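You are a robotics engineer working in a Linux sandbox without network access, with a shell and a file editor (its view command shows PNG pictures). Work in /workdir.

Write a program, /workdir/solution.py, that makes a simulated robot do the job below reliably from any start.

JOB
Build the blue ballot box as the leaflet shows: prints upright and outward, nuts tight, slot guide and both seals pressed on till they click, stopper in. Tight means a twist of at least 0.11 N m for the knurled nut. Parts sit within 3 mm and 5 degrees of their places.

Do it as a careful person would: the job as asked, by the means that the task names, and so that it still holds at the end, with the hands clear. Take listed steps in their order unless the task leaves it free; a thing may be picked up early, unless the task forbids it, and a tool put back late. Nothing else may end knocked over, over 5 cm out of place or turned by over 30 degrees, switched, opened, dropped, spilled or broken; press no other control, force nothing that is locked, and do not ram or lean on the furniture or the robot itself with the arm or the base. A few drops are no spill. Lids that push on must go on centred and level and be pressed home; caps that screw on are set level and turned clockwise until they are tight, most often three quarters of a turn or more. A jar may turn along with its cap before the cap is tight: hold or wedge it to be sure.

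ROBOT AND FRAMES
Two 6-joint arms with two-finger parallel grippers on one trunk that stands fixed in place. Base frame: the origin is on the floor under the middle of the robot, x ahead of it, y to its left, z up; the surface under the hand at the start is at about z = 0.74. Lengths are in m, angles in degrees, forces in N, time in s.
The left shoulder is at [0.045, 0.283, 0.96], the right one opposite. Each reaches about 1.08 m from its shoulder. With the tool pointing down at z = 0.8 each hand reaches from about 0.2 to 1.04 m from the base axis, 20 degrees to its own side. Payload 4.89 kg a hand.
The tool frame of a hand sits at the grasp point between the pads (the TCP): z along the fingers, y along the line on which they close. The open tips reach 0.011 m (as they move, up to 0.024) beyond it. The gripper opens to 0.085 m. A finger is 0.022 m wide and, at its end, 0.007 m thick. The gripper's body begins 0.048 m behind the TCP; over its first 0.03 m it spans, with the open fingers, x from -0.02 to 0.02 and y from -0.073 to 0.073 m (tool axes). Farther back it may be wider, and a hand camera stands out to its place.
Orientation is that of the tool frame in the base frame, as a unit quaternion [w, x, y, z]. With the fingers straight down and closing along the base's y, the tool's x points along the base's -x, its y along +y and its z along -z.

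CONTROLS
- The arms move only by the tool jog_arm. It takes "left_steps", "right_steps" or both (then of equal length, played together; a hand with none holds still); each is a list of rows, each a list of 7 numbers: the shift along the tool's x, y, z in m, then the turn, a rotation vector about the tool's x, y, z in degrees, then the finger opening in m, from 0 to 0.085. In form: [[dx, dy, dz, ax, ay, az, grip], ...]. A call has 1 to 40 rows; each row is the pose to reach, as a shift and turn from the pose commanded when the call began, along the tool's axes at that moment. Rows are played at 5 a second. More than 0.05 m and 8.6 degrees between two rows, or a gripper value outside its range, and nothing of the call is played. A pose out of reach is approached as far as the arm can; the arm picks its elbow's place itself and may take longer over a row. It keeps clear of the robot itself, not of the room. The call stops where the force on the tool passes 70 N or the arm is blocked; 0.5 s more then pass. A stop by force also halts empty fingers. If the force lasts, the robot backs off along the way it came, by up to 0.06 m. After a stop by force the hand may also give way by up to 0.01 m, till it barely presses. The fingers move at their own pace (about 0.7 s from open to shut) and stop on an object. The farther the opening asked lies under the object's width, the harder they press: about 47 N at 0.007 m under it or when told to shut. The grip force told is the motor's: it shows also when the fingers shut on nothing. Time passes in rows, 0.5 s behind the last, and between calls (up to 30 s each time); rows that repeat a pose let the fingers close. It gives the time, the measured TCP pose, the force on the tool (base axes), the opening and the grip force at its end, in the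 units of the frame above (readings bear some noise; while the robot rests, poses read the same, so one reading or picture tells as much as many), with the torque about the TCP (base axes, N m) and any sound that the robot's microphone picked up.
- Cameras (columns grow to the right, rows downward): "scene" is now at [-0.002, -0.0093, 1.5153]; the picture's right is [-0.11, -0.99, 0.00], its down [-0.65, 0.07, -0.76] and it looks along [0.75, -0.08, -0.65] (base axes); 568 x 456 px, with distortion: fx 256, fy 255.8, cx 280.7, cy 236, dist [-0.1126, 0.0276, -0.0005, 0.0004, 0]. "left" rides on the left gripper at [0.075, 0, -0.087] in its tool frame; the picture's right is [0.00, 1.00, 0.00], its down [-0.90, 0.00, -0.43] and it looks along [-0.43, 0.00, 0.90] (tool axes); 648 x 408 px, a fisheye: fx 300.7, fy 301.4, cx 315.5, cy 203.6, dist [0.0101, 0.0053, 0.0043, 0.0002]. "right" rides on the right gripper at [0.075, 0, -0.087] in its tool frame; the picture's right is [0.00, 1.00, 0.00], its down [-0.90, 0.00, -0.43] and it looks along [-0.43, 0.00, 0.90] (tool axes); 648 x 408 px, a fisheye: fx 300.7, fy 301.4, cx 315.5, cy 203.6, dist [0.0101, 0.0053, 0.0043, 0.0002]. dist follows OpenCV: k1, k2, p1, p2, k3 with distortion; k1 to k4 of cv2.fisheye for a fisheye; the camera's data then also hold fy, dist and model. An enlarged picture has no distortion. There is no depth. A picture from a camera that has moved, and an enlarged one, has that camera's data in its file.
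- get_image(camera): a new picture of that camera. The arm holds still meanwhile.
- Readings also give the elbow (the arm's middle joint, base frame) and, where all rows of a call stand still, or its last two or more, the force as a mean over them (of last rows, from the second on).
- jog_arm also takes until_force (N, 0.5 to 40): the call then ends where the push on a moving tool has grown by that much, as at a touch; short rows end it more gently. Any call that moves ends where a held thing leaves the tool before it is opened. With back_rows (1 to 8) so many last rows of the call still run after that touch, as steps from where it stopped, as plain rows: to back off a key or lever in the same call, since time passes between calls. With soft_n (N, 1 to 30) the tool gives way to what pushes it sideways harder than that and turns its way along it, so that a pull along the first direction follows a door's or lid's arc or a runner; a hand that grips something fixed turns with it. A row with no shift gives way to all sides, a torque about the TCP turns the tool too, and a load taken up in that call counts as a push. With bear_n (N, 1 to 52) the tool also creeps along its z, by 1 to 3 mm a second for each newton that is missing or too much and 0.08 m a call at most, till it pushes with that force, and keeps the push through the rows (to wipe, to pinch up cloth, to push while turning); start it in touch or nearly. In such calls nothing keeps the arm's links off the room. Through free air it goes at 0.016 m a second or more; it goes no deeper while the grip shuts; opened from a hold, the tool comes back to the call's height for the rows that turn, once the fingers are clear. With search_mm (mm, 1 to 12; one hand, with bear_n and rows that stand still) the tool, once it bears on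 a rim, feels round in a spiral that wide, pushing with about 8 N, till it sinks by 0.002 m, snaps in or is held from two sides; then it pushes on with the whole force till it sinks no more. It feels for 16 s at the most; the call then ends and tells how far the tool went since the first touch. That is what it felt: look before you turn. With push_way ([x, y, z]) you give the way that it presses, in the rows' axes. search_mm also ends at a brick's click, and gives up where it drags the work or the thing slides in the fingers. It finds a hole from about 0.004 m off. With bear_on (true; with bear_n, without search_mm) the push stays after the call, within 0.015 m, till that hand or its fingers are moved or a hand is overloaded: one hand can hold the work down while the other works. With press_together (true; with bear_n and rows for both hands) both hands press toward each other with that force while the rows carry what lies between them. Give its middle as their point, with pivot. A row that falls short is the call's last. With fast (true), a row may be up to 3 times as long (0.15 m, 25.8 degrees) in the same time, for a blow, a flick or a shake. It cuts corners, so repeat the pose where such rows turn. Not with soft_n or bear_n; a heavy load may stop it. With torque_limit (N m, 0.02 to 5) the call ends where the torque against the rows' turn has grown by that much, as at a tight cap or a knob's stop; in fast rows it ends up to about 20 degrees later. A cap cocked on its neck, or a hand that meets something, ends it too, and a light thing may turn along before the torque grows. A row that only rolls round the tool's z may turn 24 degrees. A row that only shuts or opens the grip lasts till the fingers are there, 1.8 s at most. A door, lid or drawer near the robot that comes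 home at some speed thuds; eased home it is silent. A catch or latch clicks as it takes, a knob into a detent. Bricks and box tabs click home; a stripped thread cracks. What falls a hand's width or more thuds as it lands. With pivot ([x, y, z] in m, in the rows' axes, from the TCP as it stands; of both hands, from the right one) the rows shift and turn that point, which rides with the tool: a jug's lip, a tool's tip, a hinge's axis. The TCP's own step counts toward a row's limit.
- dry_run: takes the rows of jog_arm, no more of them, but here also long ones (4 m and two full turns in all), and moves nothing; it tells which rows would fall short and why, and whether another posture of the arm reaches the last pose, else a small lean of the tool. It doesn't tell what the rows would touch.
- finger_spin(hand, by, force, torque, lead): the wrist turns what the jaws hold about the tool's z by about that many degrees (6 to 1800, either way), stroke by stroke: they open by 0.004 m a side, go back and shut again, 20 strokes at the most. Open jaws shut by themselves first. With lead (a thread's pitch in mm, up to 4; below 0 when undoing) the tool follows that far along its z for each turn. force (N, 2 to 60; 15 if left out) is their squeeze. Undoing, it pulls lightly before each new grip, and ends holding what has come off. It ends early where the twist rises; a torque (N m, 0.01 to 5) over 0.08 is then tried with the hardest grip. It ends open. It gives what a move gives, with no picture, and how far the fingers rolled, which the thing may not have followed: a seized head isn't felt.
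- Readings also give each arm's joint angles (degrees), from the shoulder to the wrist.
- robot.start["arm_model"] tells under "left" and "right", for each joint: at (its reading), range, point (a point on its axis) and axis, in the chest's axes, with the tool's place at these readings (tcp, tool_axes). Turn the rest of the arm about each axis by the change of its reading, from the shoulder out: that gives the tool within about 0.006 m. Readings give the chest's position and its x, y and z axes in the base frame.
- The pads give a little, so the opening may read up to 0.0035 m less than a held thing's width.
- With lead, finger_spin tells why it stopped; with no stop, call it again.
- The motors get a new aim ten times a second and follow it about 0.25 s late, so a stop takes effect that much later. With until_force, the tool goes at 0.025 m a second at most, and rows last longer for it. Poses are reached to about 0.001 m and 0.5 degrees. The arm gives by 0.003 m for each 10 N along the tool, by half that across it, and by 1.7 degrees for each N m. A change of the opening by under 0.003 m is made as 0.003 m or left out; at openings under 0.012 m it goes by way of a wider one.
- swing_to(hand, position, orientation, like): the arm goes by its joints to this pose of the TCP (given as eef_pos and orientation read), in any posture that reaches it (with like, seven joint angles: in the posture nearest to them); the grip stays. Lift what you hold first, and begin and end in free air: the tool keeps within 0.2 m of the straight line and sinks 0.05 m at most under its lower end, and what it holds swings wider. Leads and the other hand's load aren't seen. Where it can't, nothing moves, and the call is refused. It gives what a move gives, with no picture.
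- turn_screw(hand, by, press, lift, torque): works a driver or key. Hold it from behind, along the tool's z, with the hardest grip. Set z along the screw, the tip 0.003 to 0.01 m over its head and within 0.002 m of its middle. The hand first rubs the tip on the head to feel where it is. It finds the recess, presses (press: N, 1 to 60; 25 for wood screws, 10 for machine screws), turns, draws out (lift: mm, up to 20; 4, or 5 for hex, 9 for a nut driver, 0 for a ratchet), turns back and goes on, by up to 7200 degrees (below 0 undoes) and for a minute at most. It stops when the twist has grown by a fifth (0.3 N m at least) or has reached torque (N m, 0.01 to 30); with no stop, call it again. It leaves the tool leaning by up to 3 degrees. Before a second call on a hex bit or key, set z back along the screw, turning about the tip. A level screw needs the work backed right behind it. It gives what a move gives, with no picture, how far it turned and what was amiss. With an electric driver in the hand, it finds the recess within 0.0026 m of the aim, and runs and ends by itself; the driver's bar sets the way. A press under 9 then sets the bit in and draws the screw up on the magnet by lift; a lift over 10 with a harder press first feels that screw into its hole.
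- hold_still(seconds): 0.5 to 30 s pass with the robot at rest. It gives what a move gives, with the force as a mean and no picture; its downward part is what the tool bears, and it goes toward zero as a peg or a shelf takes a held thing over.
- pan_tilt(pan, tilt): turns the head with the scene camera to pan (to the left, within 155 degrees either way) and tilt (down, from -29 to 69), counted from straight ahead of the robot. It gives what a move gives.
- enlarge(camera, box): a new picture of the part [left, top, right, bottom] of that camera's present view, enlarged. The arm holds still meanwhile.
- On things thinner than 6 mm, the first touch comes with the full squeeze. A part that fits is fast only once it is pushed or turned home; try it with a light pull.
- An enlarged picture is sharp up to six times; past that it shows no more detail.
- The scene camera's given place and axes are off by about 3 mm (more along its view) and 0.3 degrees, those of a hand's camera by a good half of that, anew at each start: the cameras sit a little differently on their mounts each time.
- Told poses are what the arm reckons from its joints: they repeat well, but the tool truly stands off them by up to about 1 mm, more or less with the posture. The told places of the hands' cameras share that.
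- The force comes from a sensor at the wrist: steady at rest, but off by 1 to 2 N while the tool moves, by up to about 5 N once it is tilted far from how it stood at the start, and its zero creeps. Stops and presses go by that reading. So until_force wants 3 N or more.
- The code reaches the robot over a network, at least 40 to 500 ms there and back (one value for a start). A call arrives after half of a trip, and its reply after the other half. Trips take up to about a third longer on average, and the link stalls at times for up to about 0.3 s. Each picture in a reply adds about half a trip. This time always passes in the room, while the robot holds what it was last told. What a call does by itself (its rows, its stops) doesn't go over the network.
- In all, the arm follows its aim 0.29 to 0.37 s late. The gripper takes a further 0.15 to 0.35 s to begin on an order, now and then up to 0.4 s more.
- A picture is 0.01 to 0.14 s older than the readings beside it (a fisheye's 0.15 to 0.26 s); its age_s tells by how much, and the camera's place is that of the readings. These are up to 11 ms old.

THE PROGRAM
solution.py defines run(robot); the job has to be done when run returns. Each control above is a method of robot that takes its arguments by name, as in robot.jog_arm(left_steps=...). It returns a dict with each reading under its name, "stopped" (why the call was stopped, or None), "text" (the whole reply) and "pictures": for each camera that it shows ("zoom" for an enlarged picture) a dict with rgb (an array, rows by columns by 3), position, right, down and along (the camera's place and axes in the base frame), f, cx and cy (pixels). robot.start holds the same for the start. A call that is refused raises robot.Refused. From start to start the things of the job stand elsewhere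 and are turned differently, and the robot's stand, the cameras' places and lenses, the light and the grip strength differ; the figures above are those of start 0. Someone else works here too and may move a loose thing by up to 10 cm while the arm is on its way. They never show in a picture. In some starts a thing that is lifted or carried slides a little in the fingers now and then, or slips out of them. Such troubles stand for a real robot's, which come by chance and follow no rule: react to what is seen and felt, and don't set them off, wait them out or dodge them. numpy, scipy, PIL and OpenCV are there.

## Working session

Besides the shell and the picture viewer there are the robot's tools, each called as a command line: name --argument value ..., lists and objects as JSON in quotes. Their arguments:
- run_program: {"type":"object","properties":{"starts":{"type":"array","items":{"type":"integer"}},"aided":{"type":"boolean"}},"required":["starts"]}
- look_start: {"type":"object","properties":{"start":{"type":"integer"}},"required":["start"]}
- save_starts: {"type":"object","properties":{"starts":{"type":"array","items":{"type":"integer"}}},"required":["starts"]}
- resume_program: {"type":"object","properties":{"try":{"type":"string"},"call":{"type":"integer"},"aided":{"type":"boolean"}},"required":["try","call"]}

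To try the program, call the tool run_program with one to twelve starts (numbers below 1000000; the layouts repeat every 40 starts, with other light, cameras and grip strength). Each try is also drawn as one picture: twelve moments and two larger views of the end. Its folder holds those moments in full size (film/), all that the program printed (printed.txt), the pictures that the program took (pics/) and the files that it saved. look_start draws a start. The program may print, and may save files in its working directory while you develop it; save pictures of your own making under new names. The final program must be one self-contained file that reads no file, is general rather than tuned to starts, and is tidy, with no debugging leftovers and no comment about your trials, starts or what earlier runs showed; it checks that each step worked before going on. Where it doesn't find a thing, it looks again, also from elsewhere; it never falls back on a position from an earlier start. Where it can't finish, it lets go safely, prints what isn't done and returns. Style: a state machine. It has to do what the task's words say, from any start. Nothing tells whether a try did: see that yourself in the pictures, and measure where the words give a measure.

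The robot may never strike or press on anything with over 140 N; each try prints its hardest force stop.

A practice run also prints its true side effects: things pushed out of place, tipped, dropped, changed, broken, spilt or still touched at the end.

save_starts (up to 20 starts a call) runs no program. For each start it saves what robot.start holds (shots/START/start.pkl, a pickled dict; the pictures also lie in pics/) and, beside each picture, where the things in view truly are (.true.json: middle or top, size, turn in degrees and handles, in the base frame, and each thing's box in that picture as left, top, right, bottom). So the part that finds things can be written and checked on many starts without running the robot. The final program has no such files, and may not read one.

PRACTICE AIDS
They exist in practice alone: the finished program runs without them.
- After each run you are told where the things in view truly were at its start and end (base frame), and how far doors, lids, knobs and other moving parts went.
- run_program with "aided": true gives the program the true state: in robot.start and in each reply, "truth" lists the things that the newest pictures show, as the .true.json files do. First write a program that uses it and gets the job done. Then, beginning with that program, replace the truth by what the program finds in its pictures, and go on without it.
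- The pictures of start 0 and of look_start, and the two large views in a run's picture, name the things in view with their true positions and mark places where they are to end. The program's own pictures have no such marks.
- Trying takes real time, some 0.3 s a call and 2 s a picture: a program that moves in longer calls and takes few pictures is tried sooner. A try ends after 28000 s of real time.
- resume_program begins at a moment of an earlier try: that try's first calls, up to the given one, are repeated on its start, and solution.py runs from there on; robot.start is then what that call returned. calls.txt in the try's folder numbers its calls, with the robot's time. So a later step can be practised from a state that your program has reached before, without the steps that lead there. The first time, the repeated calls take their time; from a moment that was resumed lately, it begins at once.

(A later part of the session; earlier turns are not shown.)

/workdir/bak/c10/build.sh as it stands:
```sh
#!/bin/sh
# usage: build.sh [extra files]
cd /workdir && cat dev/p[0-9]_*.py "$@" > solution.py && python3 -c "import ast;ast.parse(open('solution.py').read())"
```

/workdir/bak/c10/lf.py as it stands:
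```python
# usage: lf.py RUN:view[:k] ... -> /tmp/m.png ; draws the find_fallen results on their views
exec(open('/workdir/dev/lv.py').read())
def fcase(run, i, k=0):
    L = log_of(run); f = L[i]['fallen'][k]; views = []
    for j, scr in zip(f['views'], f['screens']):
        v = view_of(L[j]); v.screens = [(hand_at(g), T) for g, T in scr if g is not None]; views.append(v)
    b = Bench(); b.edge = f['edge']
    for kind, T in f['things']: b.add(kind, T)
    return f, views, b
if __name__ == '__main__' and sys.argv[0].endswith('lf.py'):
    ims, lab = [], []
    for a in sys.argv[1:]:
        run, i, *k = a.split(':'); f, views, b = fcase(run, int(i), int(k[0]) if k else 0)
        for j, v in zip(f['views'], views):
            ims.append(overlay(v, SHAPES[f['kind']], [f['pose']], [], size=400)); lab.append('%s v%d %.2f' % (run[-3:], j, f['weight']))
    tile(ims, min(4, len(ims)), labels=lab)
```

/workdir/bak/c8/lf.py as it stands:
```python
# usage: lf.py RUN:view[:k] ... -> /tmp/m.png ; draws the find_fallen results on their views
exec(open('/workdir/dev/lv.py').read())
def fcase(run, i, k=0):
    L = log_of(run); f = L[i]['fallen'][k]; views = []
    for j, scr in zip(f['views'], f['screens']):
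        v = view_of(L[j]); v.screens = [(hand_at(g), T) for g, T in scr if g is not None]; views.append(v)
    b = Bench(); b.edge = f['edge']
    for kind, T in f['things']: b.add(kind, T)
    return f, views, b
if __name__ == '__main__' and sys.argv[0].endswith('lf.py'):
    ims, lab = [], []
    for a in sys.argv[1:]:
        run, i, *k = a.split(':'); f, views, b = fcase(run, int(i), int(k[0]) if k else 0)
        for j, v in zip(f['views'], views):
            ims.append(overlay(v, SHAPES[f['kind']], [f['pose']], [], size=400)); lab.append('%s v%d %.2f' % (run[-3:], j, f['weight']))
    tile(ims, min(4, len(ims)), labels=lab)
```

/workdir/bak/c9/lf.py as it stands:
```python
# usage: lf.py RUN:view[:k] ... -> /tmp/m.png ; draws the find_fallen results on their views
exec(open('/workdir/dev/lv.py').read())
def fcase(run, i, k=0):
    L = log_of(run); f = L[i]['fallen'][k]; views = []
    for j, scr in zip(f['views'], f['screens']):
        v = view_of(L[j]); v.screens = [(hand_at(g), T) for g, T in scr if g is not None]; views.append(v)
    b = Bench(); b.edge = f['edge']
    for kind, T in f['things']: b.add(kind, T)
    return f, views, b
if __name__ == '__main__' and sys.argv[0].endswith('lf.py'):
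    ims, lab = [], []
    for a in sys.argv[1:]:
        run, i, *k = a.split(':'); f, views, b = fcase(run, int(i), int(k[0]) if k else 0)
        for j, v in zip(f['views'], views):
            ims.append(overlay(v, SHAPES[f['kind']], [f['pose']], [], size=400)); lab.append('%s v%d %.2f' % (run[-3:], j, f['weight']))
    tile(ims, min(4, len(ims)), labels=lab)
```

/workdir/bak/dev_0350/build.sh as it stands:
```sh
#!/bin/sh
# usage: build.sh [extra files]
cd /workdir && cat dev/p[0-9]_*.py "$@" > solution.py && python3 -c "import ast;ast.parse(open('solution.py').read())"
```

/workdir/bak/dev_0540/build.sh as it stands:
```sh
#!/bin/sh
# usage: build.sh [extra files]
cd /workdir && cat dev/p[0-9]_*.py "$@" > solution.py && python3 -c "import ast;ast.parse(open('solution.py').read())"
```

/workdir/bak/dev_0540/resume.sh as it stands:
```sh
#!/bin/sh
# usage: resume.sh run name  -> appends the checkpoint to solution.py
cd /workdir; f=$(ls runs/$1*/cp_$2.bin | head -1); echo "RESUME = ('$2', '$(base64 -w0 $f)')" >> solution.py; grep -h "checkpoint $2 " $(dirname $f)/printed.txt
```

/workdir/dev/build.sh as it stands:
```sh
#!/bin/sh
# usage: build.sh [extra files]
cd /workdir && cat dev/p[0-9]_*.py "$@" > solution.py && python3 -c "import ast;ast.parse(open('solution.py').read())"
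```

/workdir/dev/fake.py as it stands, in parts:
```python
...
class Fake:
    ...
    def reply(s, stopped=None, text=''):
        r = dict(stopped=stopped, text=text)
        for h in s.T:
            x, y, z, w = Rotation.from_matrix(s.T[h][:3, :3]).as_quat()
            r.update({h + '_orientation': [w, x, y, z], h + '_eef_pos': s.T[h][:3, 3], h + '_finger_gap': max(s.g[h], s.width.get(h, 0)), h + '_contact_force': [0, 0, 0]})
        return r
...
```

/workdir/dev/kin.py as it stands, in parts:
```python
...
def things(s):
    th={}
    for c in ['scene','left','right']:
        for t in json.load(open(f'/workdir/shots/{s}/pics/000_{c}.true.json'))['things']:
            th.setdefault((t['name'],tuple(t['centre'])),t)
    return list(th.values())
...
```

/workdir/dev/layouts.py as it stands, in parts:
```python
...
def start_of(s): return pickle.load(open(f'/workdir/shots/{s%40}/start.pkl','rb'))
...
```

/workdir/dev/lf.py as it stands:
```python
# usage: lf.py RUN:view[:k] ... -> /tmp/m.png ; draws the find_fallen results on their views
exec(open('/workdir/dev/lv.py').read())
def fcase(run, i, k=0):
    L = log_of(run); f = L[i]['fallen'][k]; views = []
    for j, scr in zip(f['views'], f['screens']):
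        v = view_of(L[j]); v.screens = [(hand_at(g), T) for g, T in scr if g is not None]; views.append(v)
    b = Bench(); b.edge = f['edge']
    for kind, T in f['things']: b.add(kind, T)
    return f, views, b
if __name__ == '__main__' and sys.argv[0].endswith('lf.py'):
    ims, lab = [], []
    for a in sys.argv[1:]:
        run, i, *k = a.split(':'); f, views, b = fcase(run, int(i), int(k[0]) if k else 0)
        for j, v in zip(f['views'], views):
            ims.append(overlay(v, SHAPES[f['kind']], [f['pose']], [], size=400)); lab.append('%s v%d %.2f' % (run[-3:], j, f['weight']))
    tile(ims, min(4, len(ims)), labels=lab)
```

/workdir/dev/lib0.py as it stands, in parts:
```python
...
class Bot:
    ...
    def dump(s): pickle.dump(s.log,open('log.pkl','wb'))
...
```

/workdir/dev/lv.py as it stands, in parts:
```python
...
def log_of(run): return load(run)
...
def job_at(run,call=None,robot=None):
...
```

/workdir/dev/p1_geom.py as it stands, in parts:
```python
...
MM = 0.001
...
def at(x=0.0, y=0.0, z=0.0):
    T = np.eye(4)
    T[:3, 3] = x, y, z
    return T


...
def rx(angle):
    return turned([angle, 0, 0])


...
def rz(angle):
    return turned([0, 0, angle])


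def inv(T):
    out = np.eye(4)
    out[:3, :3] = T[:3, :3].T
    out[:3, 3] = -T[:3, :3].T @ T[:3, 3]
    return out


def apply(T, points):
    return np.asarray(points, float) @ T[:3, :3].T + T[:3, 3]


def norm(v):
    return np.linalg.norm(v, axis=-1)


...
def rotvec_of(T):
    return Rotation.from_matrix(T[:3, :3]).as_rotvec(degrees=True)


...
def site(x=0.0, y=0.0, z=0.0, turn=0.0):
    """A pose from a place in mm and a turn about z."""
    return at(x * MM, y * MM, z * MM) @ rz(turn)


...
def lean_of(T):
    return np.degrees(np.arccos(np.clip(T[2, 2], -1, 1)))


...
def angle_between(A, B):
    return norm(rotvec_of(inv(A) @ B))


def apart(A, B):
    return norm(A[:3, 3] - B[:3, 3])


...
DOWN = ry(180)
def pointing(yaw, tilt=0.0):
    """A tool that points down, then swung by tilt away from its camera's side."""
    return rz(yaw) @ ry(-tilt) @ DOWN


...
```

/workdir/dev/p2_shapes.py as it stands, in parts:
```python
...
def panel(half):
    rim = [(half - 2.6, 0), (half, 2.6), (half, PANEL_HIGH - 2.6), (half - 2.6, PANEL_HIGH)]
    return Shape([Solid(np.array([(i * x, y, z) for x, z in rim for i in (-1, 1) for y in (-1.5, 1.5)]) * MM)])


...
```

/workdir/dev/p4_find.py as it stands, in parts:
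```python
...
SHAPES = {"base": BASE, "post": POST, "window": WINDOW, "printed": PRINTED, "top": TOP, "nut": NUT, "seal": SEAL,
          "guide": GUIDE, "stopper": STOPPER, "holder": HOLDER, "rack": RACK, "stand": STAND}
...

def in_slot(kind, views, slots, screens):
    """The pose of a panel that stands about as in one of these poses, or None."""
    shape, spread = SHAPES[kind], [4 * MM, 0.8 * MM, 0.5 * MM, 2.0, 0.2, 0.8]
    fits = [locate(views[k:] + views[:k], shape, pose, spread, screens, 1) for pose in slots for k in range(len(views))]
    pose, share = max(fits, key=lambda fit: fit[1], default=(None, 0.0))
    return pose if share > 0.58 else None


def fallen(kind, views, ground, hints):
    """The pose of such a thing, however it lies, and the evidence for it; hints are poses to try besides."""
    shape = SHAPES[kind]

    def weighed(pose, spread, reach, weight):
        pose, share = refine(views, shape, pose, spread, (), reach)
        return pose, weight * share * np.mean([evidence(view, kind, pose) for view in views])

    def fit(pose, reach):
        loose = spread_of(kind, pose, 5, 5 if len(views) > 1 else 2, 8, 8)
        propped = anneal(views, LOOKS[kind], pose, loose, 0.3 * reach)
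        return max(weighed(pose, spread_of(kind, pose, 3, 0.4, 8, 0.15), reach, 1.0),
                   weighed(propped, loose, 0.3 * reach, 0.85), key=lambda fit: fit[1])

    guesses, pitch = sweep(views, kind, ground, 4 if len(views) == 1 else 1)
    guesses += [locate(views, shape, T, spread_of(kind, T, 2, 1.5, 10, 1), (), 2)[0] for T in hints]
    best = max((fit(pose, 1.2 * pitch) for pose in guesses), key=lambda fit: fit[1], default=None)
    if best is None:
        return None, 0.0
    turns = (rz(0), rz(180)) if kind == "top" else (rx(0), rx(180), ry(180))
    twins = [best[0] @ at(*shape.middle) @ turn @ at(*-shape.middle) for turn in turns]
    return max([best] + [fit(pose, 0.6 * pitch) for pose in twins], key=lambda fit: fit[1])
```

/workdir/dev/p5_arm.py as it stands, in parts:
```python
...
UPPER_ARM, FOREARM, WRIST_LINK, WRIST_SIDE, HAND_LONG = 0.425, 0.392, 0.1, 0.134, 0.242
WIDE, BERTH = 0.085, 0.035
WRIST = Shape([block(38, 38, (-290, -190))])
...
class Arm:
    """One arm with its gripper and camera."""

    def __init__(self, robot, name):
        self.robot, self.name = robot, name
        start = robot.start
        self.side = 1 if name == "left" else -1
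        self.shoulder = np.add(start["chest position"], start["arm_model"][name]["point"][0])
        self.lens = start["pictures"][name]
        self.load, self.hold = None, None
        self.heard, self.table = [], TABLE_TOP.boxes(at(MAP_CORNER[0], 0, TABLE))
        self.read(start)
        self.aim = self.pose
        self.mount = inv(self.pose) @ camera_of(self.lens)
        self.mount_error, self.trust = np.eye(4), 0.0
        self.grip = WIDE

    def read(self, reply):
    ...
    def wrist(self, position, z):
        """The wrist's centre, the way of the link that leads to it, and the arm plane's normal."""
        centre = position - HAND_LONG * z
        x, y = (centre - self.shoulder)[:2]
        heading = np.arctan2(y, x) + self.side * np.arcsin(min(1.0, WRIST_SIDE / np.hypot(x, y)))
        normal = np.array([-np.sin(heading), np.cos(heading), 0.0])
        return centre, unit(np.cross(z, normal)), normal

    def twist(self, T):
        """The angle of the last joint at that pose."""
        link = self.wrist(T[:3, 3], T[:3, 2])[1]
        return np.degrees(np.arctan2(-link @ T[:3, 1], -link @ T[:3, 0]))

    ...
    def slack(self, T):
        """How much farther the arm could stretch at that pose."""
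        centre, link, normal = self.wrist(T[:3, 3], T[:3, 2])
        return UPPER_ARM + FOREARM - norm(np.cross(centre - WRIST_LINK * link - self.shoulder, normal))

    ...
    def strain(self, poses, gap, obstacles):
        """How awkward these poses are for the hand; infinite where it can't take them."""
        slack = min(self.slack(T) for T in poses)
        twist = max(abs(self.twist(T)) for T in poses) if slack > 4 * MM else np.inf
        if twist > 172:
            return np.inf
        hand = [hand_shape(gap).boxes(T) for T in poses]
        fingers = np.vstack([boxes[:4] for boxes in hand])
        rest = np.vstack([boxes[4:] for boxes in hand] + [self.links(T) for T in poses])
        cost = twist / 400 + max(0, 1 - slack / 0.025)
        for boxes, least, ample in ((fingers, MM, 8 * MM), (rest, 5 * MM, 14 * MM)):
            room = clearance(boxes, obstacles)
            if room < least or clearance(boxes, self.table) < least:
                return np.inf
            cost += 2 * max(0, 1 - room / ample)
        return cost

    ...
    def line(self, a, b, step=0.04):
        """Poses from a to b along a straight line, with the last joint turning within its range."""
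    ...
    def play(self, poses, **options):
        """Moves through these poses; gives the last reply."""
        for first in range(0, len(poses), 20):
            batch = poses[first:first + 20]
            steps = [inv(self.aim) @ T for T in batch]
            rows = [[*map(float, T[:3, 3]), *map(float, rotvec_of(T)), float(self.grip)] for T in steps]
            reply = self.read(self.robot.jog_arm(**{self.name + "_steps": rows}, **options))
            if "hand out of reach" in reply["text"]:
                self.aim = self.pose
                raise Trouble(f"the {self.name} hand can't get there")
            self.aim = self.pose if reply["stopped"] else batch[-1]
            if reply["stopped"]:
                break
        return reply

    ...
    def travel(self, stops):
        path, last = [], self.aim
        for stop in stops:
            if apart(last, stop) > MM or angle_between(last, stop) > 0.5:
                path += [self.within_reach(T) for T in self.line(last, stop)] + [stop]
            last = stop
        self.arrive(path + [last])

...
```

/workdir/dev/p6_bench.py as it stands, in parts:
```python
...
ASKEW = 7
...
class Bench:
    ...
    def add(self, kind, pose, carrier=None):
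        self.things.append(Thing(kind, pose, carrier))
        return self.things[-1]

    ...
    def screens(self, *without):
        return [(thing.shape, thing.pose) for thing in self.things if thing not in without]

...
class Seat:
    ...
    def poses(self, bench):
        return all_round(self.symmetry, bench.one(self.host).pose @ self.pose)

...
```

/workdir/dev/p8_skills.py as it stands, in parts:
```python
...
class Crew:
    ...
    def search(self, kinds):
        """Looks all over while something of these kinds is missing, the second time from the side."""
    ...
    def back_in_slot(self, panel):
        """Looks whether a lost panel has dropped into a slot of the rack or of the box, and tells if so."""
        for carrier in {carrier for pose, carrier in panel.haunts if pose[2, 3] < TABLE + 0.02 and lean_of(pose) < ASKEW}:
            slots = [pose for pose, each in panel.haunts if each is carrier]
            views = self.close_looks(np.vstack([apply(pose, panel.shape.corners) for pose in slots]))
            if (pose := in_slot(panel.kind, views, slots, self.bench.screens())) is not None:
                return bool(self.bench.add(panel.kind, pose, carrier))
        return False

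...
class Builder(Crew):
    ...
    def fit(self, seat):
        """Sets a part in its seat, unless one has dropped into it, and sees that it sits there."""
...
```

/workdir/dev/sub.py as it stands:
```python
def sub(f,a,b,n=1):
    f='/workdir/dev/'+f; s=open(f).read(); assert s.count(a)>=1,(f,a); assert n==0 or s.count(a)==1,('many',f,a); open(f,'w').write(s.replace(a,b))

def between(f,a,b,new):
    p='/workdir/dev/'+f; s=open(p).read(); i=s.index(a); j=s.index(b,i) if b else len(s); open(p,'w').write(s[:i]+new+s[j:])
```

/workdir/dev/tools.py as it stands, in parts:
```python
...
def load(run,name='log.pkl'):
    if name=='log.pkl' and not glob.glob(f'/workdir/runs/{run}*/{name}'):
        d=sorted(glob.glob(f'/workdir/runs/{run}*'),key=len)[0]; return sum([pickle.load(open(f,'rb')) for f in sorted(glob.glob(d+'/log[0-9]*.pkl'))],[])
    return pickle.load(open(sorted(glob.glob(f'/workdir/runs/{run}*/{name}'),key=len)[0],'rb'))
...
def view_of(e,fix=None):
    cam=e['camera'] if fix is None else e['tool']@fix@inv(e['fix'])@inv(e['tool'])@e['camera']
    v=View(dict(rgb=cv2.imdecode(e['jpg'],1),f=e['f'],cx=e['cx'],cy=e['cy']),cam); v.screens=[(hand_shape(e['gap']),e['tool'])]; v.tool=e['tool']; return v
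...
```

```bash
cd /workdir && export OMP_NUM_THREADS=1 && python3 - <<'EOF'
exec(open('/workdir/dev/sub.py').read())
between('p4_find.py','def in_slot(','def fallen(','''def in_slot(kind, views, slots, screens):
    """The pose of a panel that stands about as in one of these poses, or hangs aslant in such a slot's mouth; or None."""
    snug, loose = [4 * MM, 0.8 * MM, 0.5 * MM, 2.0, 0.2, 0.8], [4 * MM, MM, 3 * MM, 4.0, 1.0, 1.5]
    for change, spread in ((rx(0), snug), (site(z=19) @ rx(22), loose), (site(z=19) @ rx(-22), loose)):
        fits = [locate(views[k:] + views[:k], SHAPES[kind], pose @ change, spread, screens, 1)
                for pose in slots for k in range(len(views))]
        pose, share = max(fits, key=lambda fit: fit[1], default=(None, 0.0))
        if share > 0.58:
            return pose
    return None


''')
sub('p8_skills.py','''                return bool(self.bench.add(panel.kind, pose, carrier))''','''                return bool(self.bench.add(panel.kind, pose, carrier if lean_of(pose) < ASKEW else None))''')
EOF
cat > /tmp/t5.py <<'EOF'
import sys,time,re; part=int(sys.argv[1]); sys.argv=['x']; exec(open('/workdir/dev/lf.py').read())
_loc=locate
for s in (5024,5000,5003,5006,5009,5012,5018,5021,5030,5033)[part::2]:
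    run=f'044_start{s}'; L=log_of(run); tr=open(f'/workdir/runs/{run}/trace.txt').read().splitlines()
    for k,l in enumerate(tr):
        if re.search('TROUBLE the (window|printed) has left',l):
            n=int(l.split()[0]); job=job_at(run,n); b=job.bench
            S=pickle.loads(zlib.decompress(load(run,'cp.pkl')[n])); p=b.things[S['trouble'][1]]; b.things.remove(p)
            j=next(j for j in range(k,len(tr)) if 'find_again' in tr[j]); a,z=int(tr[j].split()[0]),int(tr[j+1].split()[0])
            views=[view_of(e) for e in L if a<e['n']<=z][:3]
            slots=[T for T,c in p.haunts if c]
            if not views or not slots: continue
            shares=[]
            def locate(*a,**k):
                r=_loc(*a,**k); shares.append(r[1]); return r
            t=time.time(); T=in_slot(p.kind,views,slots,b.screens())
            print(s,n,len(slots),np.round(np.reshape(shares,(-1,len(slots)*len(views))).max(1),2),T is not None and (np.round(apply(T,p.shape.middle),3),round(lean_of(T))),round(time.time()-t),flush=True)
EOF
(timeout 560 python3 /tmp/t5.py 0 > /tmp/a0.txt 2>&1 & timeout 560 python3 /tmp/t5.py 1 > /tmp/a1.txt 2>&1; wait); cat /tmp/a0.txt /tmp/a1.txt
```

```text
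5024 197 13 [0.32 0.8 ] (array([0.811, 0.125, 0.818]), 25) 41
5003 134 14 [0.79] (array([0.861, 0.185, 0.801]), 0) 19
5009 158 10 [0.24 0.25 0.41] False 50
5018 161 2 [0.35 0.4  0.37] False 11
5030 129 5 [0.38 0.35 0.54] False 25
5000 194 12 [0.4  0.4  0.55] False 60
5006 183 7 [0.42 0.38 0.38] False 35
5012 148 14 [0.43 0.4  0.51] False 61
5021 182 12 [0.29 0.35 0.52] False 50
5033 211 12 [0.33 0.34 0.33] False 53
```

```bash
cd /workdir && export OMP_NUM_THREADS=1 && python3 - <<'EOF'
exec(open('/workdir/dev/sub.py').read())
sub('p4_find.py','''    for change, spread in ((rx(0), snug), (site(z=19) @ rx(22), loose), (site(z=19) @ rx(-22), loose)):''','''    for change, spread, enough in [(rx(0), snug, 0.58)] + [(site(z=19) @ rx(lean), loose, 0.68) for lean in (22, -22)]:''')
sub('p4_find.py','''        if share > 0.58:
            return pose''','''        if share > enough:
            return pose''')
EOF
cat > dev/e13.py <<'EOF'

import pickle, random
def run(robot):
    class Stub: start = dict(robot.start, arm_model={h: dict(point=[[0.045, 0.283 * s, 0]]) for h, s in (('left', 1), ('right', -1))}, pictures={h: dict(position=[0, 0, 0], right=[1, 0, 0], down=[0, 1, 0], along=[0, 0, 1]) for h in ('left', 'right')})
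    left, right = Arm(Stub, 'left'), Arm(Stub, 'right'); left.robot = right.robot = robot
    right.travel([at(0.32, -0.65, 1.05) @ DOWN]); left.travel([at(0.6, 0.2, 1.0) @ DOWN])
    rng, out = random.Random(1), []
    while len(out) < 500:
        T = at(rng.uniform(0.47, 0.68), rng.uniform(-0.35, 0.48), rng.uniform(0.75, 1.0)) @ pointing(rng.uniform(-180, 180), rng.uniform(30, 66)) @ rz(rng.choice([0, 90, 180, 270]))
        if abs(left.twist(T)) > 172 or left.slack(T) < 0.01 or T[0, 2] < -0.1: continue
        path = left.line(left.aim, T)[::-4][::-1]
        rows = [[*map(float, S[:3, 3]), *map(float, rotvec_of(S)), 0.02] for S in (inv(left.aim) @ P for P in path)]
        try: text = robot.dry_run(left_steps=rows)['text']
        except robot.Refused as e: text = 'refused ' + str(e)
        out.append((T, len(rows), text))
    pickle.dump(out, open('probe.pkl', 'wb'))
EOF
dev/build.sh dev/e13.py && cat dev/resume.sh
```

```text
#!/bin/sh
# usage: resume.sh run call [STOP_STATE] -> builds solution.py with that checkpoint
cd /workdir; dev/build.sh dev/debug.py
python3 - "$1" "$2" "$3" >> solution.py <<'P'
import sys,glob,pickle,base64
C=pickle.load(open(glob.glob('runs/%s*/cp.pkl'%sys.argv[1])[0],'rb'))
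print("RESUME = '%s'"%base64.b64encode(C[int(sys.argv[2])]).decode()); print("STOP_AT = %r"%(sys.argv[3] or None))
P
```

resume_program --try "044_start5018" --call 1

```text
start 5018: the program ran to its end; ended at 41 s after 502 calls; force stops 0; side effects: none; picture: runs/045_start5018/film.png
truly, at the start (base frame, m): ballot box base middle [0.852, -0.137, 0.816], turned -34.0 degrees; corner post middle [0.645, 0.109, 0.805], turned -81.0 degrees; corner post middle [0.654, 0.054, 0.805], turned -81.0 degrees; corner post middle [0.662, -0.002, 0.805], turned -81.0 degrees; corner post middle [0.671, -0.057, 0.805], turned -81.0 degrees; window panel middle [0.812, 0.133, 0.803], turned -87.0 degrees; window panel middle [0.848, 0.135, 0.803], turned -87.0 degrees; printed panel middle [0.884, 0.138, 0.803], turned -87.0 degrees; printed panel middle [0.92, 0.14, 0.803], turned -87.0 degrees; ballot box top plate middle [0.94, -0.398, 0.76], turned -85.0 degrees; slot stopper middle [0.755, -0.62, 0.754], turned -50.0 degrees; slot guide middle [0.657, -0.162, 0.749], turned -131.0 degrees; knurled nut middle [0.674, -0.497, 0.747], turned -4.0 degrees; red seal middle [0.697, -0.318, 0.748], turned 95.0 degrees; knurled nut middle [0.657, -0.585, 0.747], turned -140.0 degrees; red seal middle [0.747, -0.399, 0.748], turned 116.0 degrees
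truly, at the end (base frame, m): ballot box base middle [0.852, -0.137, 0.816], turned -34.0 degrees; corner post middle [0.645, 0.109, 0.805], turned -81.0 degrees; corner post middle [0.654, 0.054, 0.805], turned -81.0 degrees; corner post middle [0.662, -0.002, 0.805], turned -81.0 degrees; corner post middle [0.671, -0.057, 0.805], turned -81.0 degrees; window panel middle [0.812, 0.133, 0.803], turned -87.0 degrees; window panel middle [0.848, 0.135, 0.803], turned -87.0 degrees; printed panel middle [0.884, 0.138, 0.803], turned -87.0 degrees; printed panel middle [0.92, 0.14, 0.803], turned -87.0 degrees; ballot box top plate middle [0.94, -0.398, 0.76], turned -85.0 degrees; slot stopper middle [0.755, -0.62, 0.754], turned -50.0 degrees; slot guide middle [0.657, -0.162, 0.749], turned -131.0 degrees; knurled nut middle [0.674, -0.497, 0.747], turned -4.0 degrees; red seal middle [0.697, -0.318, 0.748], turned 95.0 degrees; knurled nut middle [0.657, -0.585, 0.747], turned -140.0 degrees; red seal middle [0.747, -0.399, 0.748], turned 116.0 degrees
```

```bash
cd /workdir && export OMP_NUM_THREADS=1 && dev/build.sh && cat > /tmp/t6.py <<'EOF'
import sys,re; sys.argv=['x']; exec(open('/workdir/dev/lf.py').read())
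out=load('045_start5018','probe.pkl'); left=job_at('044_start5018',100).builder.left
c=collections.Counter(); rows=[]
for T,n,text in out:
    key=re.sub(r'[-\d.]+','#',text)[:230]; c[key]+=1
for k,v in c.most_common(8): print(v,repr(k))
for T,n,text in out:
    centre,link,normal=left.wrist(T[:3,3],T[:3,2]); knee=centre-WRIST_LINK*link
    bad='short' in text and 'body' in text
    rows.append((left.slack(T),bad,norm((centre-left.shoulder)[:2]),*centre,*knee,lean_of(T@DOWN),'short by' in text))
rows=np.array(sorted(rows,reverse=True)); np.set_printoptions(precision=3,suppress=True,linewidth=200)
print(rows[:14]); print(rows[rows[:,-1]>0][:60])
EOF
python3 /tmp/t6.py
```

```text
429 'every row is in reach'
31 'left hand would fall short: row # (row #: joint # at its end (# is at the shoulder); short by # m and # degrees; another posture of the arm reaches the last pose)'
19 'left hand would fall short: row # (row #: joint # at its end (# is at the shoulder); short by # m and # degrees; no clear posture reaches the last pose from here; it does with the tool turned by [#, #, #] degrees about the base ax'
6 'left hand would fall short: row #, # (row #: joint # at its end (# is at the shoulder); short by # m and # degrees; another posture of the arm reaches the last pose)'
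5 'left hand would fall short: row # (row #: joint # at its end (# is at the shoulder); short by # m and # degrees; no clear posture reaches the last pose from here)'
5 "left hand would fall short: row # (row #: the arm would meet the robot's body; short by # m and # degrees; no clear posture reaches the last pose from here; it does with the tool turned by [#, #, #] degrees about the base axes)"
2 'left hand would fall short: row #, # (row #: joint # at its end (# is at the shoulder); short by # m and # degrees; no clear posture reaches the last pose from here; it does with the tool turned by [#, #, #] degrees about the base'
1 'left hand would fall short: row # (row #: the arm would meet the other arm; short by # m and # degrees; no clear posture reaches the last pose from here; it does with the tool turned by [#, #, #] degrees about the base axes)'
[[ 0.715  1.     0.203  0.26   0.386  1.035  0.216  0.359  0.95  63.968  1.   ]
 [ 0.681  1.     0.258  0.315  0.46   1.042  0.241  0.397  1.017 58.977  1.   ]
 [ 0.656  0.     0.272  0.331  0.405  1.058  0.259  0.369  0.999 36.92   0.   ]
 [ 0.649  0.     0.28   0.336  0.372  0.986  0.259  0.346  0.928 40.451  0.   ]
 [ 0.635  0.     0.27   0.29   0.28   1.014  0.235  0.281  0.931 59.742  0.   ]
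 [ 0.631  0.     0.293  0.348  0.472  1.077  0.272  0.414  1.047 51.673  0.   ]
 [ 0.628  0.     0.293  0.333  0.311  1.064  0.257  0.304  0.999 41.198  0.   ]
 [ 0.627  0.     0.272  0.296  0.284  0.974  0.237  0.285  0.894 53.949  0.   ]
 [ 0.627  0.     0.266  0.326  0.434  1.137  0.258  0.39   1.078 42.373  0.   ]
 [ 0.624  0.     0.242  0.287  0.335  0.945  0.247  0.325  0.854 65.814  1.   ]
 [ 0.618  0.     0.301  0.351  0.498  1.089  0.282  0.437  1.05  54.616  0.   ]
 [ 0.615  0.     0.281  0.274  0.237  0.968  0.216  0.25   0.887 54.309  0.   ]
 [ 0.614  0.     0.313  0.343  0.287  1.015  0.263  0.286  0.955 38.796  0.   ]
 [ 0.612  0.     0.266  0.324  0.385  1.16   0.249  0.354  1.102 46.912  0.   ]]
[[ 0.715  1.     0.203  0.26   0.386  1.035  0.216  0.359  0.95  63.968  1.   ]
 [ 0.681  1.     0.258  0.315  0.46   1.042  0.241  0.397  1.017 58.977  1.   ]
 [ 0.624  0.     0.242  0.287  0.335  0.945  0.247  0.325  0.854 65.814  1.   ]
 [ 0.609  0.     0.325  0.385  0.407  0.968  0.3    0.373  0.927 64.943  1.   ]
 [ 0.586  0.     0.324  0.381  0.379  0.971  0.313  0.358  0.901 44.998  1.   ]
 [ 0.585  0.     0.307  0.364  0.375  0.969  0.31   0.358  0.886 55.823  1.   ]
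 [ 0.572  0.     0.345  0.401  0.469  1.074  0.316  0.417  1.073 45.21   1.   ]
 [ 0.557  0.     0.274  0.261  0.234  0.882  0.221  0.243  0.791 65.849  1.   ]
 [ 0.503  0.     0.381  0.44   0.445  1.135  0.349  0.404  1.14  36.238  1.   ]
 [ 0.449  0.     0.482  0.421  0.101  0.936  0.335  0.142  0.968 58.97   1.   ]
 [ 0.447  0.     0.456  0.467  0.215  0.95   0.395  0.227  0.882 42.691  1.   ]
 [ 0.419  1.     0.497  0.53   0.258  1.095  0.435  0.264  1.064 59.837  1.   ]
 [ 0.411  0.     0.5    0.537  0.568  1.08   0.454  0.515  1.095 60.036  1.   ]
 [ 0.406  1.     0.519  0.551  0.249  0.906  0.453  0.257  0.886 60.286  1.   ]
 [ 0.373  0.     0.551  0.523  0.12   1.034  0.429  0.152  1.047 47.69   1.   ]
 [ 0.366  0.     0.565  0.412 -0.022  0.93   0.334  0.038  0.947 60.664  1.   ]
 [ 0.352  0.     0.561  0.49   0.06   1.02   0.418  0.095  0.959 63.41   1.   ]
 [ 0.325  0.     0.581  0.504  0.046  1.137  0.418  0.089  1.109 37.401  1.   ]
 [ 0.315  0.     0.599  0.503  0.017  1.057  0.419  0.064  1.083 30.926  1.   ]
 [ 0.306  0.     0.584  0.544  0.093  1.165  0.45   0.129  1.165 33.505  1.   ]
 [ 0.302  0.     0.602  0.364 -0.1    1.136  0.303 -0.035  1.09  31.643  1.   ]
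 [ 0.278  0.     0.633  0.565  0.038  1.018  0.493  0.072  0.957 62.884  1.   ]
 [ 0.269  0.     0.639  0.473 -0.068  0.885  0.412 -0.021  0.949 59.578  1.   ]
 [ 0.26   0.     0.67   0.602  0.026  0.959  0.512  0.067  0.97  45.307  1.   ]
 [ 0.255  0.     0.658  0.368 -0.162  1.032  0.316 -0.098  0.975 43.706  1.   ]
 [ 0.228  0.     0.668  0.347 -0.184  1.056  0.296 -0.116  1.109 63.889  1.   ]
 [ 0.227  0.     0.685  0.516 -0.091  1.048  0.451 -0.042  0.99  53.222  1.   ]
 [ 0.186  0.     0.725  0.311 -0.26   1.044  0.269 -0.19   0.985 47.433  1.   ]
 [ 0.159  0.     0.758  0.46  -0.224  0.983  0.401 -0.158  0.935 36.186  1.   ]
 [ 0.149  0.     0.735  0.377 -0.243  1.12   0.326 -0.172  1.169 58.243  1.   ]
 [ 0.141  0.     0.776  0.29  -0.321  0.944  0.248 -0.241  0.901 55.731  1.   ]
 [ 0.132  0.     0.732  0.519 -0.15   1.112  0.465 -0.103  1.182 58.023  1.   ]
 [ 0.131  0.     0.792  0.534 -0.214  0.959  0.465 -0.149  0.991 34.829  1.   ]
 [ 0.128  0.     0.738  0.464 -0.198  1.113  0.413 -0.145  1.181 58.162  1.   ]
 [ 0.119  0.     0.791  0.513 -0.229  1.02   0.45  -0.165  1.064 63.724  1.   ]
 [ 0.119  0.     0.768  0.466 -0.232  1.126  0.423 -0.185  1.048 54.551  1.   ]
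 [ 0.117  0.     0.793  0.446 -0.273  0.95   0.393 -0.207  0.897 36.065  1.   ]
 [ 0.117  0.     0.768  0.477 -0.225  1.062  0.425 -0.169  1.127 52.253  1.   ]
 [ 0.093  1.     0.828  0.302 -0.372  1.024  0.261 -0.288  0.99  62.606  1.   ]
 [ 0.088  0.     0.826  0.397 -0.335  0.92   0.35  -0.263  0.971 53.622  1.   ]
 [ 0.079  1.     0.842  0.4   -0.35   1.028  0.349 -0.271  0.995 59.93   1.   ]
 [ 0.055  0.     0.832  0.643 -0.174  1.184  0.563 -0.116  1.202 30.312  1.   ]
 [ 0.053  0.     0.867  0.399 -0.379  1.065  0.346 -0.294  1.064 43.148  1.   ]
 [ 0.044  0.     0.868  0.373 -0.39   1.008  0.327 -0.312  1.051 54.981  1.   ]
 [ 0.039  0.     0.857  0.592 -0.252  1.026  0.534 -0.199  1.087 49.732  1.   ]
 [ 0.006  0.     0.895  0.494 -0.363  1.049  0.441 -0.294  1.1   42.146  1.   ]
 [-0.     0.     0.913  0.499 -0.381  1.067  0.441 -0.304  1.091 45.003  1.   ]
 [-0.008  0.     0.92   0.51  -0.383  0.942  0.458 -0.315  0.993 50.26   1.   ]
 [-0.009  0.     0.903  0.597 -0.306  1.112  0.533 -0.242  1.156 40.998  1.   ]
 [-0.013  0.     0.896  0.461 -0.381  1.014  0.423 -0.327  1.089 58.071  1.   ]
 [-0.013  0.     0.911  0.534 -0.359  1.075  0.478 -0.292  1.124 40.723  1.   ]
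 [-0.014  0.     0.928  0.56  -0.362  0.987  0.501 -0.294  1.03  34.382  1.   ]
 [-0.015  0.     0.923  0.635 -0.302  1.057  0.567 -0.239  1.096 31.093  1.   ]
 [-0.017  0.     0.899  0.443 -0.394  0.986  0.408 -0.343  1.065 60.257  1.   ]
 [-0.021  0.     0.946  0.572 -0.376  0.966  0.507 -0.301  0.982 31.578  1.   ]
 [-0.027  0.     0.933  0.617 -0.329  0.914  0.561 -0.272  0.975 56.817  1.   ]
 [-0.028  0.     0.943  0.515 -0.406  0.996  0.46  -0.332  1.036 33.215  1.   ]
 [-0.032  0.     0.926  0.5   -0.394  1.028  0.454 -0.333  1.092 54.281  1.   ]
 [-0.035  0.     0.918  0.544 -0.36   1.087  0.494 -0.301  1.15  64.965  1.   ]
 [-0.036  0.     0.936  0.541 -0.383  1.083  0.484 -0.313  1.127 49.609  1.   ]]
```

```bash
cd /workdir && export OMP_NUM_THREADS=1 && cat > /tmp/t6.py <<'EOF'
import sys,re; sys.argv=['x']; exec(open('/workdir/dev/lf.py').read())
out=load('045_start5018','probe.pkl'); left=job_at('044_start5018',100).builder.left
print(left.shoulder, start_of(18)['arm_model']['left']['range'])
for T,n,text in out:
    if 'short by' not in text or left.slack(T)<0.03: continue
    m=re.search(r'short: row ([\d, ]+) \(row (\d+): (.*?);.*?short by ([\d.]+) m and ([\d.]+)',text)
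    print(n,m[1],'|',m[3][:22],m[4],m[5],'twist %d slack %.2f lean %d'%(left.twist(T),left.slack(T),lean_of(T@DOWN)), 'side %d'%np.degrees(np.arcsin(T[:3,2]@left.wrist(T[:3,3],T[:3,2])[2])))
T=at(0.5079,0.2969,0.7879); T[:3,:3]=Rotation.from_quat([-0.409,0.769,-0.436,0.227]).as_matrix()
print(left.slack(T),left.twist(T),left.wrist(T[:3,3],T[:3,2]))
EOF
python3 /tmp/t6.py | sort -k4 | head -70
```

```text
[0.06   0.4199 0.96  ] [[-170.0, 170.0], [-95.0, 112.0], [0.0, 0.0], [2.0, 164.0], [-66.0, 273.0], [-170.0, 170.0], [-175.0, 175.0]]
0.6209789777174951 46.046318754062575 (array([0.3371, 0.4142, 0.913 ]), array([0.7007, 0.3684, 0.611 ]), array([-0.4653,  0.8851,  0.    ]))
4 4 | joint 4 at its end (1  0.003 1.0 twist -89 slack 0.56 lean 65 side 2
4 4 | joint 4 at its end (1  0.006 2.0 twist -86 slack 0.62 lean 65 side 6
6 6 | joint 6 at its end (1  0.001 3.0 twist 179 slack 0.31 lean 33 side 33
9 8 | joint 6 at its end (1  0.002 3.0 twist -153 slack 0.61 lean 64 side -62
7 7 | joint 6 at its end (1  0.002 6.0 twist 177 slack 0.59 lean 55 side -3
8 8 | joint 6 at its end (1  0.002 8.0 twist 170 slack 0.41 lean 60 side -59
7 7 | joint 6 at its end (1  0.002 8.0 twist 175 slack 0.50 lean 36 side -36
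7 7 | joint 6 at its end (1  0.003 10.0 twist 173 slack 0.59 lean 44 side -6
7 7 | joint 6 at its end (1  0.004 23.0 twist -158 slack 0.06 lean 30 side 28
6 6 | joint 6 at its end (1  0.004 31.0 twist -150 slack 0.31 lean 30 side 27
7 7 | joint 6 at its end (1  0.005 23.0 twist -162 slack 0.12 lean 54 side 23
7 7 | joint 6 at its end (1  0.005 37.0 twist -132 slack 0.27 lean 59 side 48
7 7 | joint 6 at its end (1  0.005 47.0 twist -124 slack 0.13 lean 58 side 42
7 7 | joint 6 at its end (1  0.006 26.0 twist -152 slack 0.32 lean 37 side -34
8 8 | joint 6 at its end (1  0.006 27.0 twist -137 slack 0.35 lean 63 side -55
8 8 | joint 6 at its end (1  0.006 28.0 twist -136 slack 0.28 lean 62 side -54
7 7 | joint 6 at its end (1  0.006 30.0 twist -151 slack 0.30 lean 31 side 16
7 7 | joint 6 at its end (1  0.006 44.0 twist -126 slack 0.13 lean 58 side 43
7 7 | joint 6 at its end (1  0.007 34.0 twist -146 slack 0.13 lean 34 side 30
7 7 | joint 6 at its end (1  0.007 51.0 twist -124 slack 0.12 lean 52 side 36
7 7 | joint 6 at its end (1  0.008 29.0 twist -154 slack 0.12 lean 36 side 17
6 6 | joint 6 at its end (1  0.008 49.0 twist -126 slack 0.04 lean 49 side 35
8 8 | joint 6 at its end (1  0.009 37.0 twist -134 slack 0.23 lean 53 side -42
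7 7 | joint 6 at its end (1  0.009 37.0 twist -144 slack 0.26 lean 43 side 28
6 6 | joint 6 at its end (1  0.01 12.0 twist -170 slack 0.37 lean 47 side 47
5 5 | joint 6 at its end (1  0.01 3.0 twist 179 slack 0.05 lean 43 side 43
7 7 | joint 6 at its end (1  0.01 38.0 twist -143 slack 0.16 lean 36 side 23
7 7 | joint 6 at its end (1  0.01 39.0 twist -142 slack 0.19 lean 47 side 33
6 6 | joint 6 at its end (1  0.012 10.0 twist -174 slack 0.45 lean 42 side 4
6 6 | joint 6 at its end (1  0.014 11.0 twist -168 slack 0.37 lean 60 side 60
6 6 | joint 6 at its end (1  0.014 12.0 twist -171 slack 0.26 lean 45 side 44
6 6 | joint 6 at its end (1  0.028 23.0 twist -158 slack 0.45 lean 58 side 57
7 7 | the arm would meet the 0.007 7.0 twist 106 slack 0.68 lean 58 side -57
5 5 | the arm would meet the 0.011 4.0 twist -110 slack 0.42 lean 59 side 58
5 5 | the arm would meet the 0.016 6.0 twist 76 slack 0.41 lean 60 side 59
6 6 | the arm would meet the 0.018 5.0 twist -112 slack 0.08 lean 59 side 57
7 7 | the arm would meet the 0.032 31.0 twist 162 slack 0.72 lean 63 side -31
7 7 | the arm would meet the 0.037 11.0 twist -112 slack 0.09 lean 62 side 60
5 5 | the arm would meet the 0.042 11.0 twist 149 slack 0.14 lean 55 side 51
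8 7, 8 | joint 6 at its end (1  0.004 19.0 twist -178 slack 0.57 lean 45 side -45
8 7, 8 | joint 6 at its end (1  0.005 36.0 twist -150 slack 0.12 lean 63 side 60
9 8, 9 | joint 6 at its end (1  0.005 38.0 twist -143 slack 0.23 lean 63 side 58
8 7, 8 | joint 6 at its end (1  0.006 43.0 twist -144 slack 0.15 lean 58 side 52
8 7, 8 | joint 6 at its end (1  0.009 43.0 twist -148 slack 0.04 lean 54 side 50
8 7, 8 | joint 6 at its end (1  0.01 50.0 twist -140 slack 0.09 lean 53 side 46
```

```bash
cd /workdir && export OMP_NUM_THREADS=1 && grep -l "can't get there" runs/*/trace.txt; python3 - <<'EOF'
exec(open('/workdir/dev/sub.py').read())
sub('p5_arm.py','''        slack = min(self.slack(T) for T in poses)
        twist = max(abs(self.twist(T)) for T in poses) if slack > 4 * MM else np.inf
        if twist > 172:
            return np.inf
''','''        slack, fold = np.percentile([self.slack(T) for T in poses], (0, 100))
        twist = max(abs(self.twist(T)) for T in poses) if slack > 4 * MM and fold < FOLDED else np.inf
        if twist > 172 or any(apart(T, bar) < 0.03 and angle_between(T, bar) < 12 for bar in self.barred for T in poses):
            return np.inf
''')
sub('p5_arm.py','''        slack, fold = np.percentile([self.slack(T) for T in poses], (0, 100))
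        twist = max(abs(self.twist(T)) for T in poses) if slack > 4 * MM and fold < FOLDED else np.inf
''','''        slacks = [self.slack(T) for T in poses]
        twist = max(abs(self.twist(T)) for T in poses) if min(slacks) > 4 * MM and max(slacks) < FOLDED else np.inf
''')
sub('p5_arm.py','max(0, 1 - slack / 0.025)','max(0, 1 - min(slacks) / 0.025)')
sub('p5_arm.py','WIDE, BERTH = 0.085, 0.035','WIDE, BERTH, FOLDED = 0.085, 0.035, 0.6')
sub('p5_arm.py','''    """One arm with its gripper and camera."""''','''    """One arm with its gripper and camera; barred lists the poses that it has failed to reach."""''')
sub('p5_arm.py','''        self.load, self.hold = None, None
''','''        self.load, self.hold, self.barred = None, None, []
''')
sub('p5_arm.py','''            if "hand out of reach" in reply["text"]:
                self.aim = self.pose
                raise''','''            short = apart(self.pose, batch[-1]) > 2 * MM or angle_between(self.pose, batch[-1]) > 1
            if short and "hand out of reach" in reply["text"]:
                self.aim, self.barred = self.pose, self.barred + poses[-1:]
                raise''')
EOF
grep -n "def apart\|def angle_between" -A3 dev/p1_geom.py; grep "== " runs/044_start5018/trace.txt | sed -n 12,22p; grep "== " runs/044_start5027/trace.txt | sed -n 8,14p
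```

```text
runs/022_start7/trace.txt
runs/032_start1021/trace.txt
runs/044_start5018/trace.txt
102:def angle_between(A, B):
103-    return norm(rotvec_of(inv(A) @ B))
104-
105-
106:def apart(A, B):
107-    return norm(A[:3, 3] - B[:3, 3])
108-
109-
 151  337.8 == PANELS wall 607 cpu 69
 161  358.7 == RECOVER wall 626 cpu 69
 180  417.6 == RACK wall 773 cpu 103
 180  417.6 == PANELS wall 773 cpu 103
 201  501.4 == RECOVER wall 873 cpu 117
 204  509.6 == RACK wall 1012 cpu 152
 204  509.6 == PANELS wall 1012 cpu 152
 207  548.7 == RECOVER wall 1033 cpu 153
 208  552.2 == RACK wall 1035 cpu 153
 208  552.2 == PANELS wall 1035 cpu 153
 210  556.7 == RECOVER wall 1038 cpu 153
 102  241.6 == POSTS wall 460 cpu 60
 119  283.6 == POSTS wall 515 cpu 66
 119  283.6 == PANELS wall 515 cpu 66
 127  303.1 == RECOVER wall 532 cpu 67
 139  346.1 == RACK wall 613 cpu 96
 139  346.1 == PANELS wall 613 cpu 96
 140  361.7 == RECOVER wall 621 cpu 96
```

```bash
cd /workdir && dev/resume.sh 044_start5027 139 TOP && echo ok
```

```text
ok
```

resume_program --try "044_start5027" --call 139

```text
start 5027: the program ran to its end; ended at 1103 s after 266 calls; force stops 0; side effects: none; picture: runs/046_start5027/film.png
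truly, at the start (base frame, m): ballot box base middle [0.866, -0.132, 0.816], turned -114.0 degrees; corner post middle [0.66, 0.221, 0.805], turned -88.0 degrees; corner post middle [0.663, 0.165, 0.805], turned -88.0 degrees; corner post middle [0.665, 0.109, 0.805], turned -88.0 degrees; corner post middle [0.668, 0.053, 0.805], turned -88.0 degrees; window panel middle [0.835, 0.19, 0.803], turned -108.0 degrees; window panel middle [0.869, 0.179, 0.803], turned -108.0 degrees; printed panel middle [0.903, 0.168, 0.803], turned -108.0 degrees; printed panel middle [0.937, 0.157, 0.803], turned -108.0 degrees; ballot box top plate middle [1.012, -0.481, 0.76], turned 18.0 degrees; slot stopper middle [0.745, -0.331, 0.754], turned -137.0 degrees; slot guide middle [0.642, -0.274, 0.749], turned 87.0 degrees; knurled nut middle [0.772, 0.037, 0.747], turned -162.0 degrees; red seal middle [0.678, -0.588, 0.748], turned 163.0 degrees; knurled nut middle [0.717, -0.122, 0.747], turned -23.0 degrees; red seal middle [0.691, -0.26, 0.748], turned -9.0 degrees
truly, at the end (base frame, m): ballot box base middle [0.773, -0.13, 0.816], turned -114.0 degrees; corner post middle [0.87, -0.074, 0.805], turned -115.0 degrees; corner post middle [0.677, -0.185, 0.805], turned -114.0 degrees; corner post middle [0.796, -0.239, 0.805], turned -114.0 degrees; corner post middle [0.751, -0.021, 0.805], turned -115.0 degrees; window panel middle [0.812, -0.048, 0.805], turned -24.0 degrees; window panel middle [0.737, -0.211, 0.805], turned 155.0 degrees; printed panel middle [0.833, -0.156, 0.805], turned 66.0 degrees; printed panel middle [0.714, -0.102, 0.805], turned -114.0 degrees; ballot box top plate middle [1.012, -0.481, 0.76], turned 18.0 degrees; slot stopper middle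 [0.745, -0.331, 0.754], turned -137.0 degrees; slot guide middle [0.642, -0.274, 0.749], turned 87.0 degrees; knurled nut middle [0.806, -0.479, 0.747], turned -128.0 degrees; red seal middle [0.678, -0.588, 0.748], turned 163.0 degrees; knurled nut middle [0.766, -0.639, 0.747], turned -66.0 degrees; red seal middle [0.686, -0.462, 0.748], turned -72.0 degrees
PANELS: the seal has left the fingers
PANELS: the printed has left the fingers
PANELS: the printed has left the fingers
 405 1102.6 end wall 1163 cpu 207
```

```bash
cd /workdir && grep -E "tow |TROUBLE|slide|put_aside|hunt ->|inspect ->|stand_by left" runs/046_start5027/trace.txt | cut -c1-170; dev/resume.sh 044_start5024 197 TOP && echo ok
```

```text
 141  349.7   tow 0.7884 0.1735 0.7443 yaw -121.44 lean 86.43
 141  349.7   slide holder [-19.3  30.4  -0. ] [ 0. -0.  0.]
 142  353.5   stand_by left holder at 0.6639 0.1372 0.7400 yaw 92.39 lean 0.04 tilt 0 spare 14
 151  371.7   slide -> [ 0.1 -0.2 -0. ] [ 0.  -0.   0.1]
 157  384.9   inspect -> 0.7756 0.1814 0.7452 yaw -135.02 lean 87.50
 158  400.7   tow 0.7756 0.1814 0.7452 yaw -135.02 lean 87.50
 158  400.7   put_aside nut 0.6463 -0.3672 0.7400 yaw -0.00 lean 0.00
 172  436.3   tow 0.7756 0.1814 0.7452 yaw -135.02 lean 87.50
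 172  436.3   put_aside nut 0.7728 0.0375 0.7399 yaw -0.00 lean 0.01
 187  478.9   tow 0.7756 0.1814 0.7452 yaw -135.02 lean 87.50
 187  478.9   put_aside seal 0.6921 -0.2600 0.7398 yaw 89.99 lean 0.01
 194  501.1 TROUBLE the seal has left the fingers | check_load < arrive < travel < go < set_down < move_off < put_aside < tow < take_up < pass_panel < fetch < fit < fit_n
 205  521.9   inspect -> 0.6866 -0.4627 0.7570 yaw -180.00 lean 179.92
 205  521.9   hunt -> 0.6866 -0.4627 0.7570 yaw -180.00 lean 179.92
 206  528.8   tow 0.7756 0.1814 0.7452 yaw -135.02 lean 87.50
 221  568.8   inspect -> 0.6006 0.3745 0.7448 yaw 48.53 lean 87.20
 222  583.8   stand_by left window at 0.6006 0.3745 0.7448 yaw 48.53 lean 87.20 tilt 56 spare 15
 256  667.6   slide rack [-7.  0.  0.] [ 0.  0. 15.]
 257  672.8   stand_by left rack at 0.8869 0.1732 0.7400 yaw -107.96 lean 0.00 tilt 15 spare 14
 266  692.5   slide -> [-0.1 -0.3  0. ] [ 0.   0.  -0.5]
 266  692.5   stand_by left window at 0.8618 0.1739 0.7480 yaw -93.45 lean 0.00 tilt 40 spare 14
 296  763.9   stand_by left printed at 0.8977 0.1718 0.7480 yaw -93.45 lean 0.00 tilt 40 spare 14
 329  837.9   stand_by left printed at 0.9337 0.1696 0.7480 yaw -93.45 lean 0.00 tilt 40 spare 14
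 335  850.9 TROUBLE the printed has left the fingers | check_load < arrive < shift < lift < pick < take_up < pass_panel < fetch < fit < fit_next < step
 346  878.3   slide rack [6.5 0.6 0. ] [0.  0.  5.4]
 346  878.3   stand_by left rack at 0.8798 0.1729 0.7400 yaw -93.45 lean 0.00 tilt 0 spare 14
 355  925.7   slide -> [0.2 0.  0. ] [ 0.   0.  -0.1]
 355  925.7   stand_by left printed at 0.9393 0.1760 0.7488 yaw -88.11 lean 2.74 tilt 40 spare 14
 361  941.4 TROUBLE the printed has left the fingers | check_load < arrive < shift < lift < pick < take_up < pass_panel < fetch < fit < fit_next < step
 374 1001.2   stand_by left printed at 0.9384 0.1865 0.7490 yaw -87.99 lean 2.80 tilt 40 spare 14
ok
```

resume_program --try "044_start5024" --call 197

```text
start 5024: the program ran to its end; ended at 715 s after 75 calls; force stops 0; side effects: none; picture: runs/047_start5024/film.png
truly, at the start (base frame, m): ballot box base middle [0.856, -0.128, 0.816], turned 88.0 degrees; corner post middle [0.678, 0.062, 0.805], turned -77.0 degrees; corner post middle [0.691, 0.008, 0.805], turned -77.0 degrees; corner post middle [0.704, -0.047, 0.805], turned -77.0 degrees; corner post middle [0.717, -0.101, 0.805], turned -77.0 degrees; window panel middle [0.834, 0.119, 0.803], turned -84.0 degrees; window panel middle [0.87, 0.123, 0.803], turned -84.0 degrees; printed panel middle [0.906, 0.126, 0.803], turned -84.0 degrees; printed panel middle [0.942, 0.13, 0.803], turned -84.0 degrees; ballot box top plate middle [0.868, -0.454, 0.76], turned -90.0 degrees; slot stopper middle [0.669, -0.574, 0.754], turned -27.0 degrees; slot guide middle [0.852, -0.624, 0.749], turned -5.0 degrees; knurled nut middle [0.702, -0.236, 0.747], turned -45.0 degrees; red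 seal middle [0.647, -0.402, 0.748], turned -11.0 degrees; knurled nut middle [0.656, -0.197, 0.747], turned 56.0 degrees; red seal middle [0.729, -0.318, 0.748], turned -17.0 degrees
truly, at the end (base frame, m): ballot box base middle [0.831, -0.233, 0.816], turned 89.0 degrees; corner post middle [0.898, -0.144, 0.805], turned -91.0 degrees; corner post middle [0.765, -0.321, 0.805], turned -90.0 degrees; corner post middle [0.895, -0.323, 0.805], turned -91.0 degrees; corner post middle [0.768, -0.141, 0.805], turned -91.0 degrees; window panel middle [0.832, -0.143, 0.805], turned 179.0 degrees; window panel middle [0.83, -0.322, 0.805], turned 179.0 degrees; printed panel middle [0.896, -0.233, 0.805], turned 89.0 degrees; printed panel middle [0.766, -0.231, 0.805], turned -91.0 degrees; ballot box top plate middle [0.868, -0.454, 0.76], turned -90.0 degrees; slot stopper middle [0.669, -0.574, 0.754], turned -27.0 degrees; slot guide middle [0.852, -0.624, 0.749], turned -5.0 degrees; knurled nut middle [0.702, -0.236, 0.747], turned -45.0 degrees; red seal middle [0.647, -0.402, 0.748], turned -11.0 degrees; knurled nut middle [0.656, -0.197, 0.747], turned 56.0 degrees; red seal middle [0.726, -0.401, 0.748], turned -17.0 degrees
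 272  714.8 end wall 712 cpu 86
```

```bash
cd /workdir && dev/resume.sh 044_start5018 180 TOP && echo ok
```

```text
ok
```

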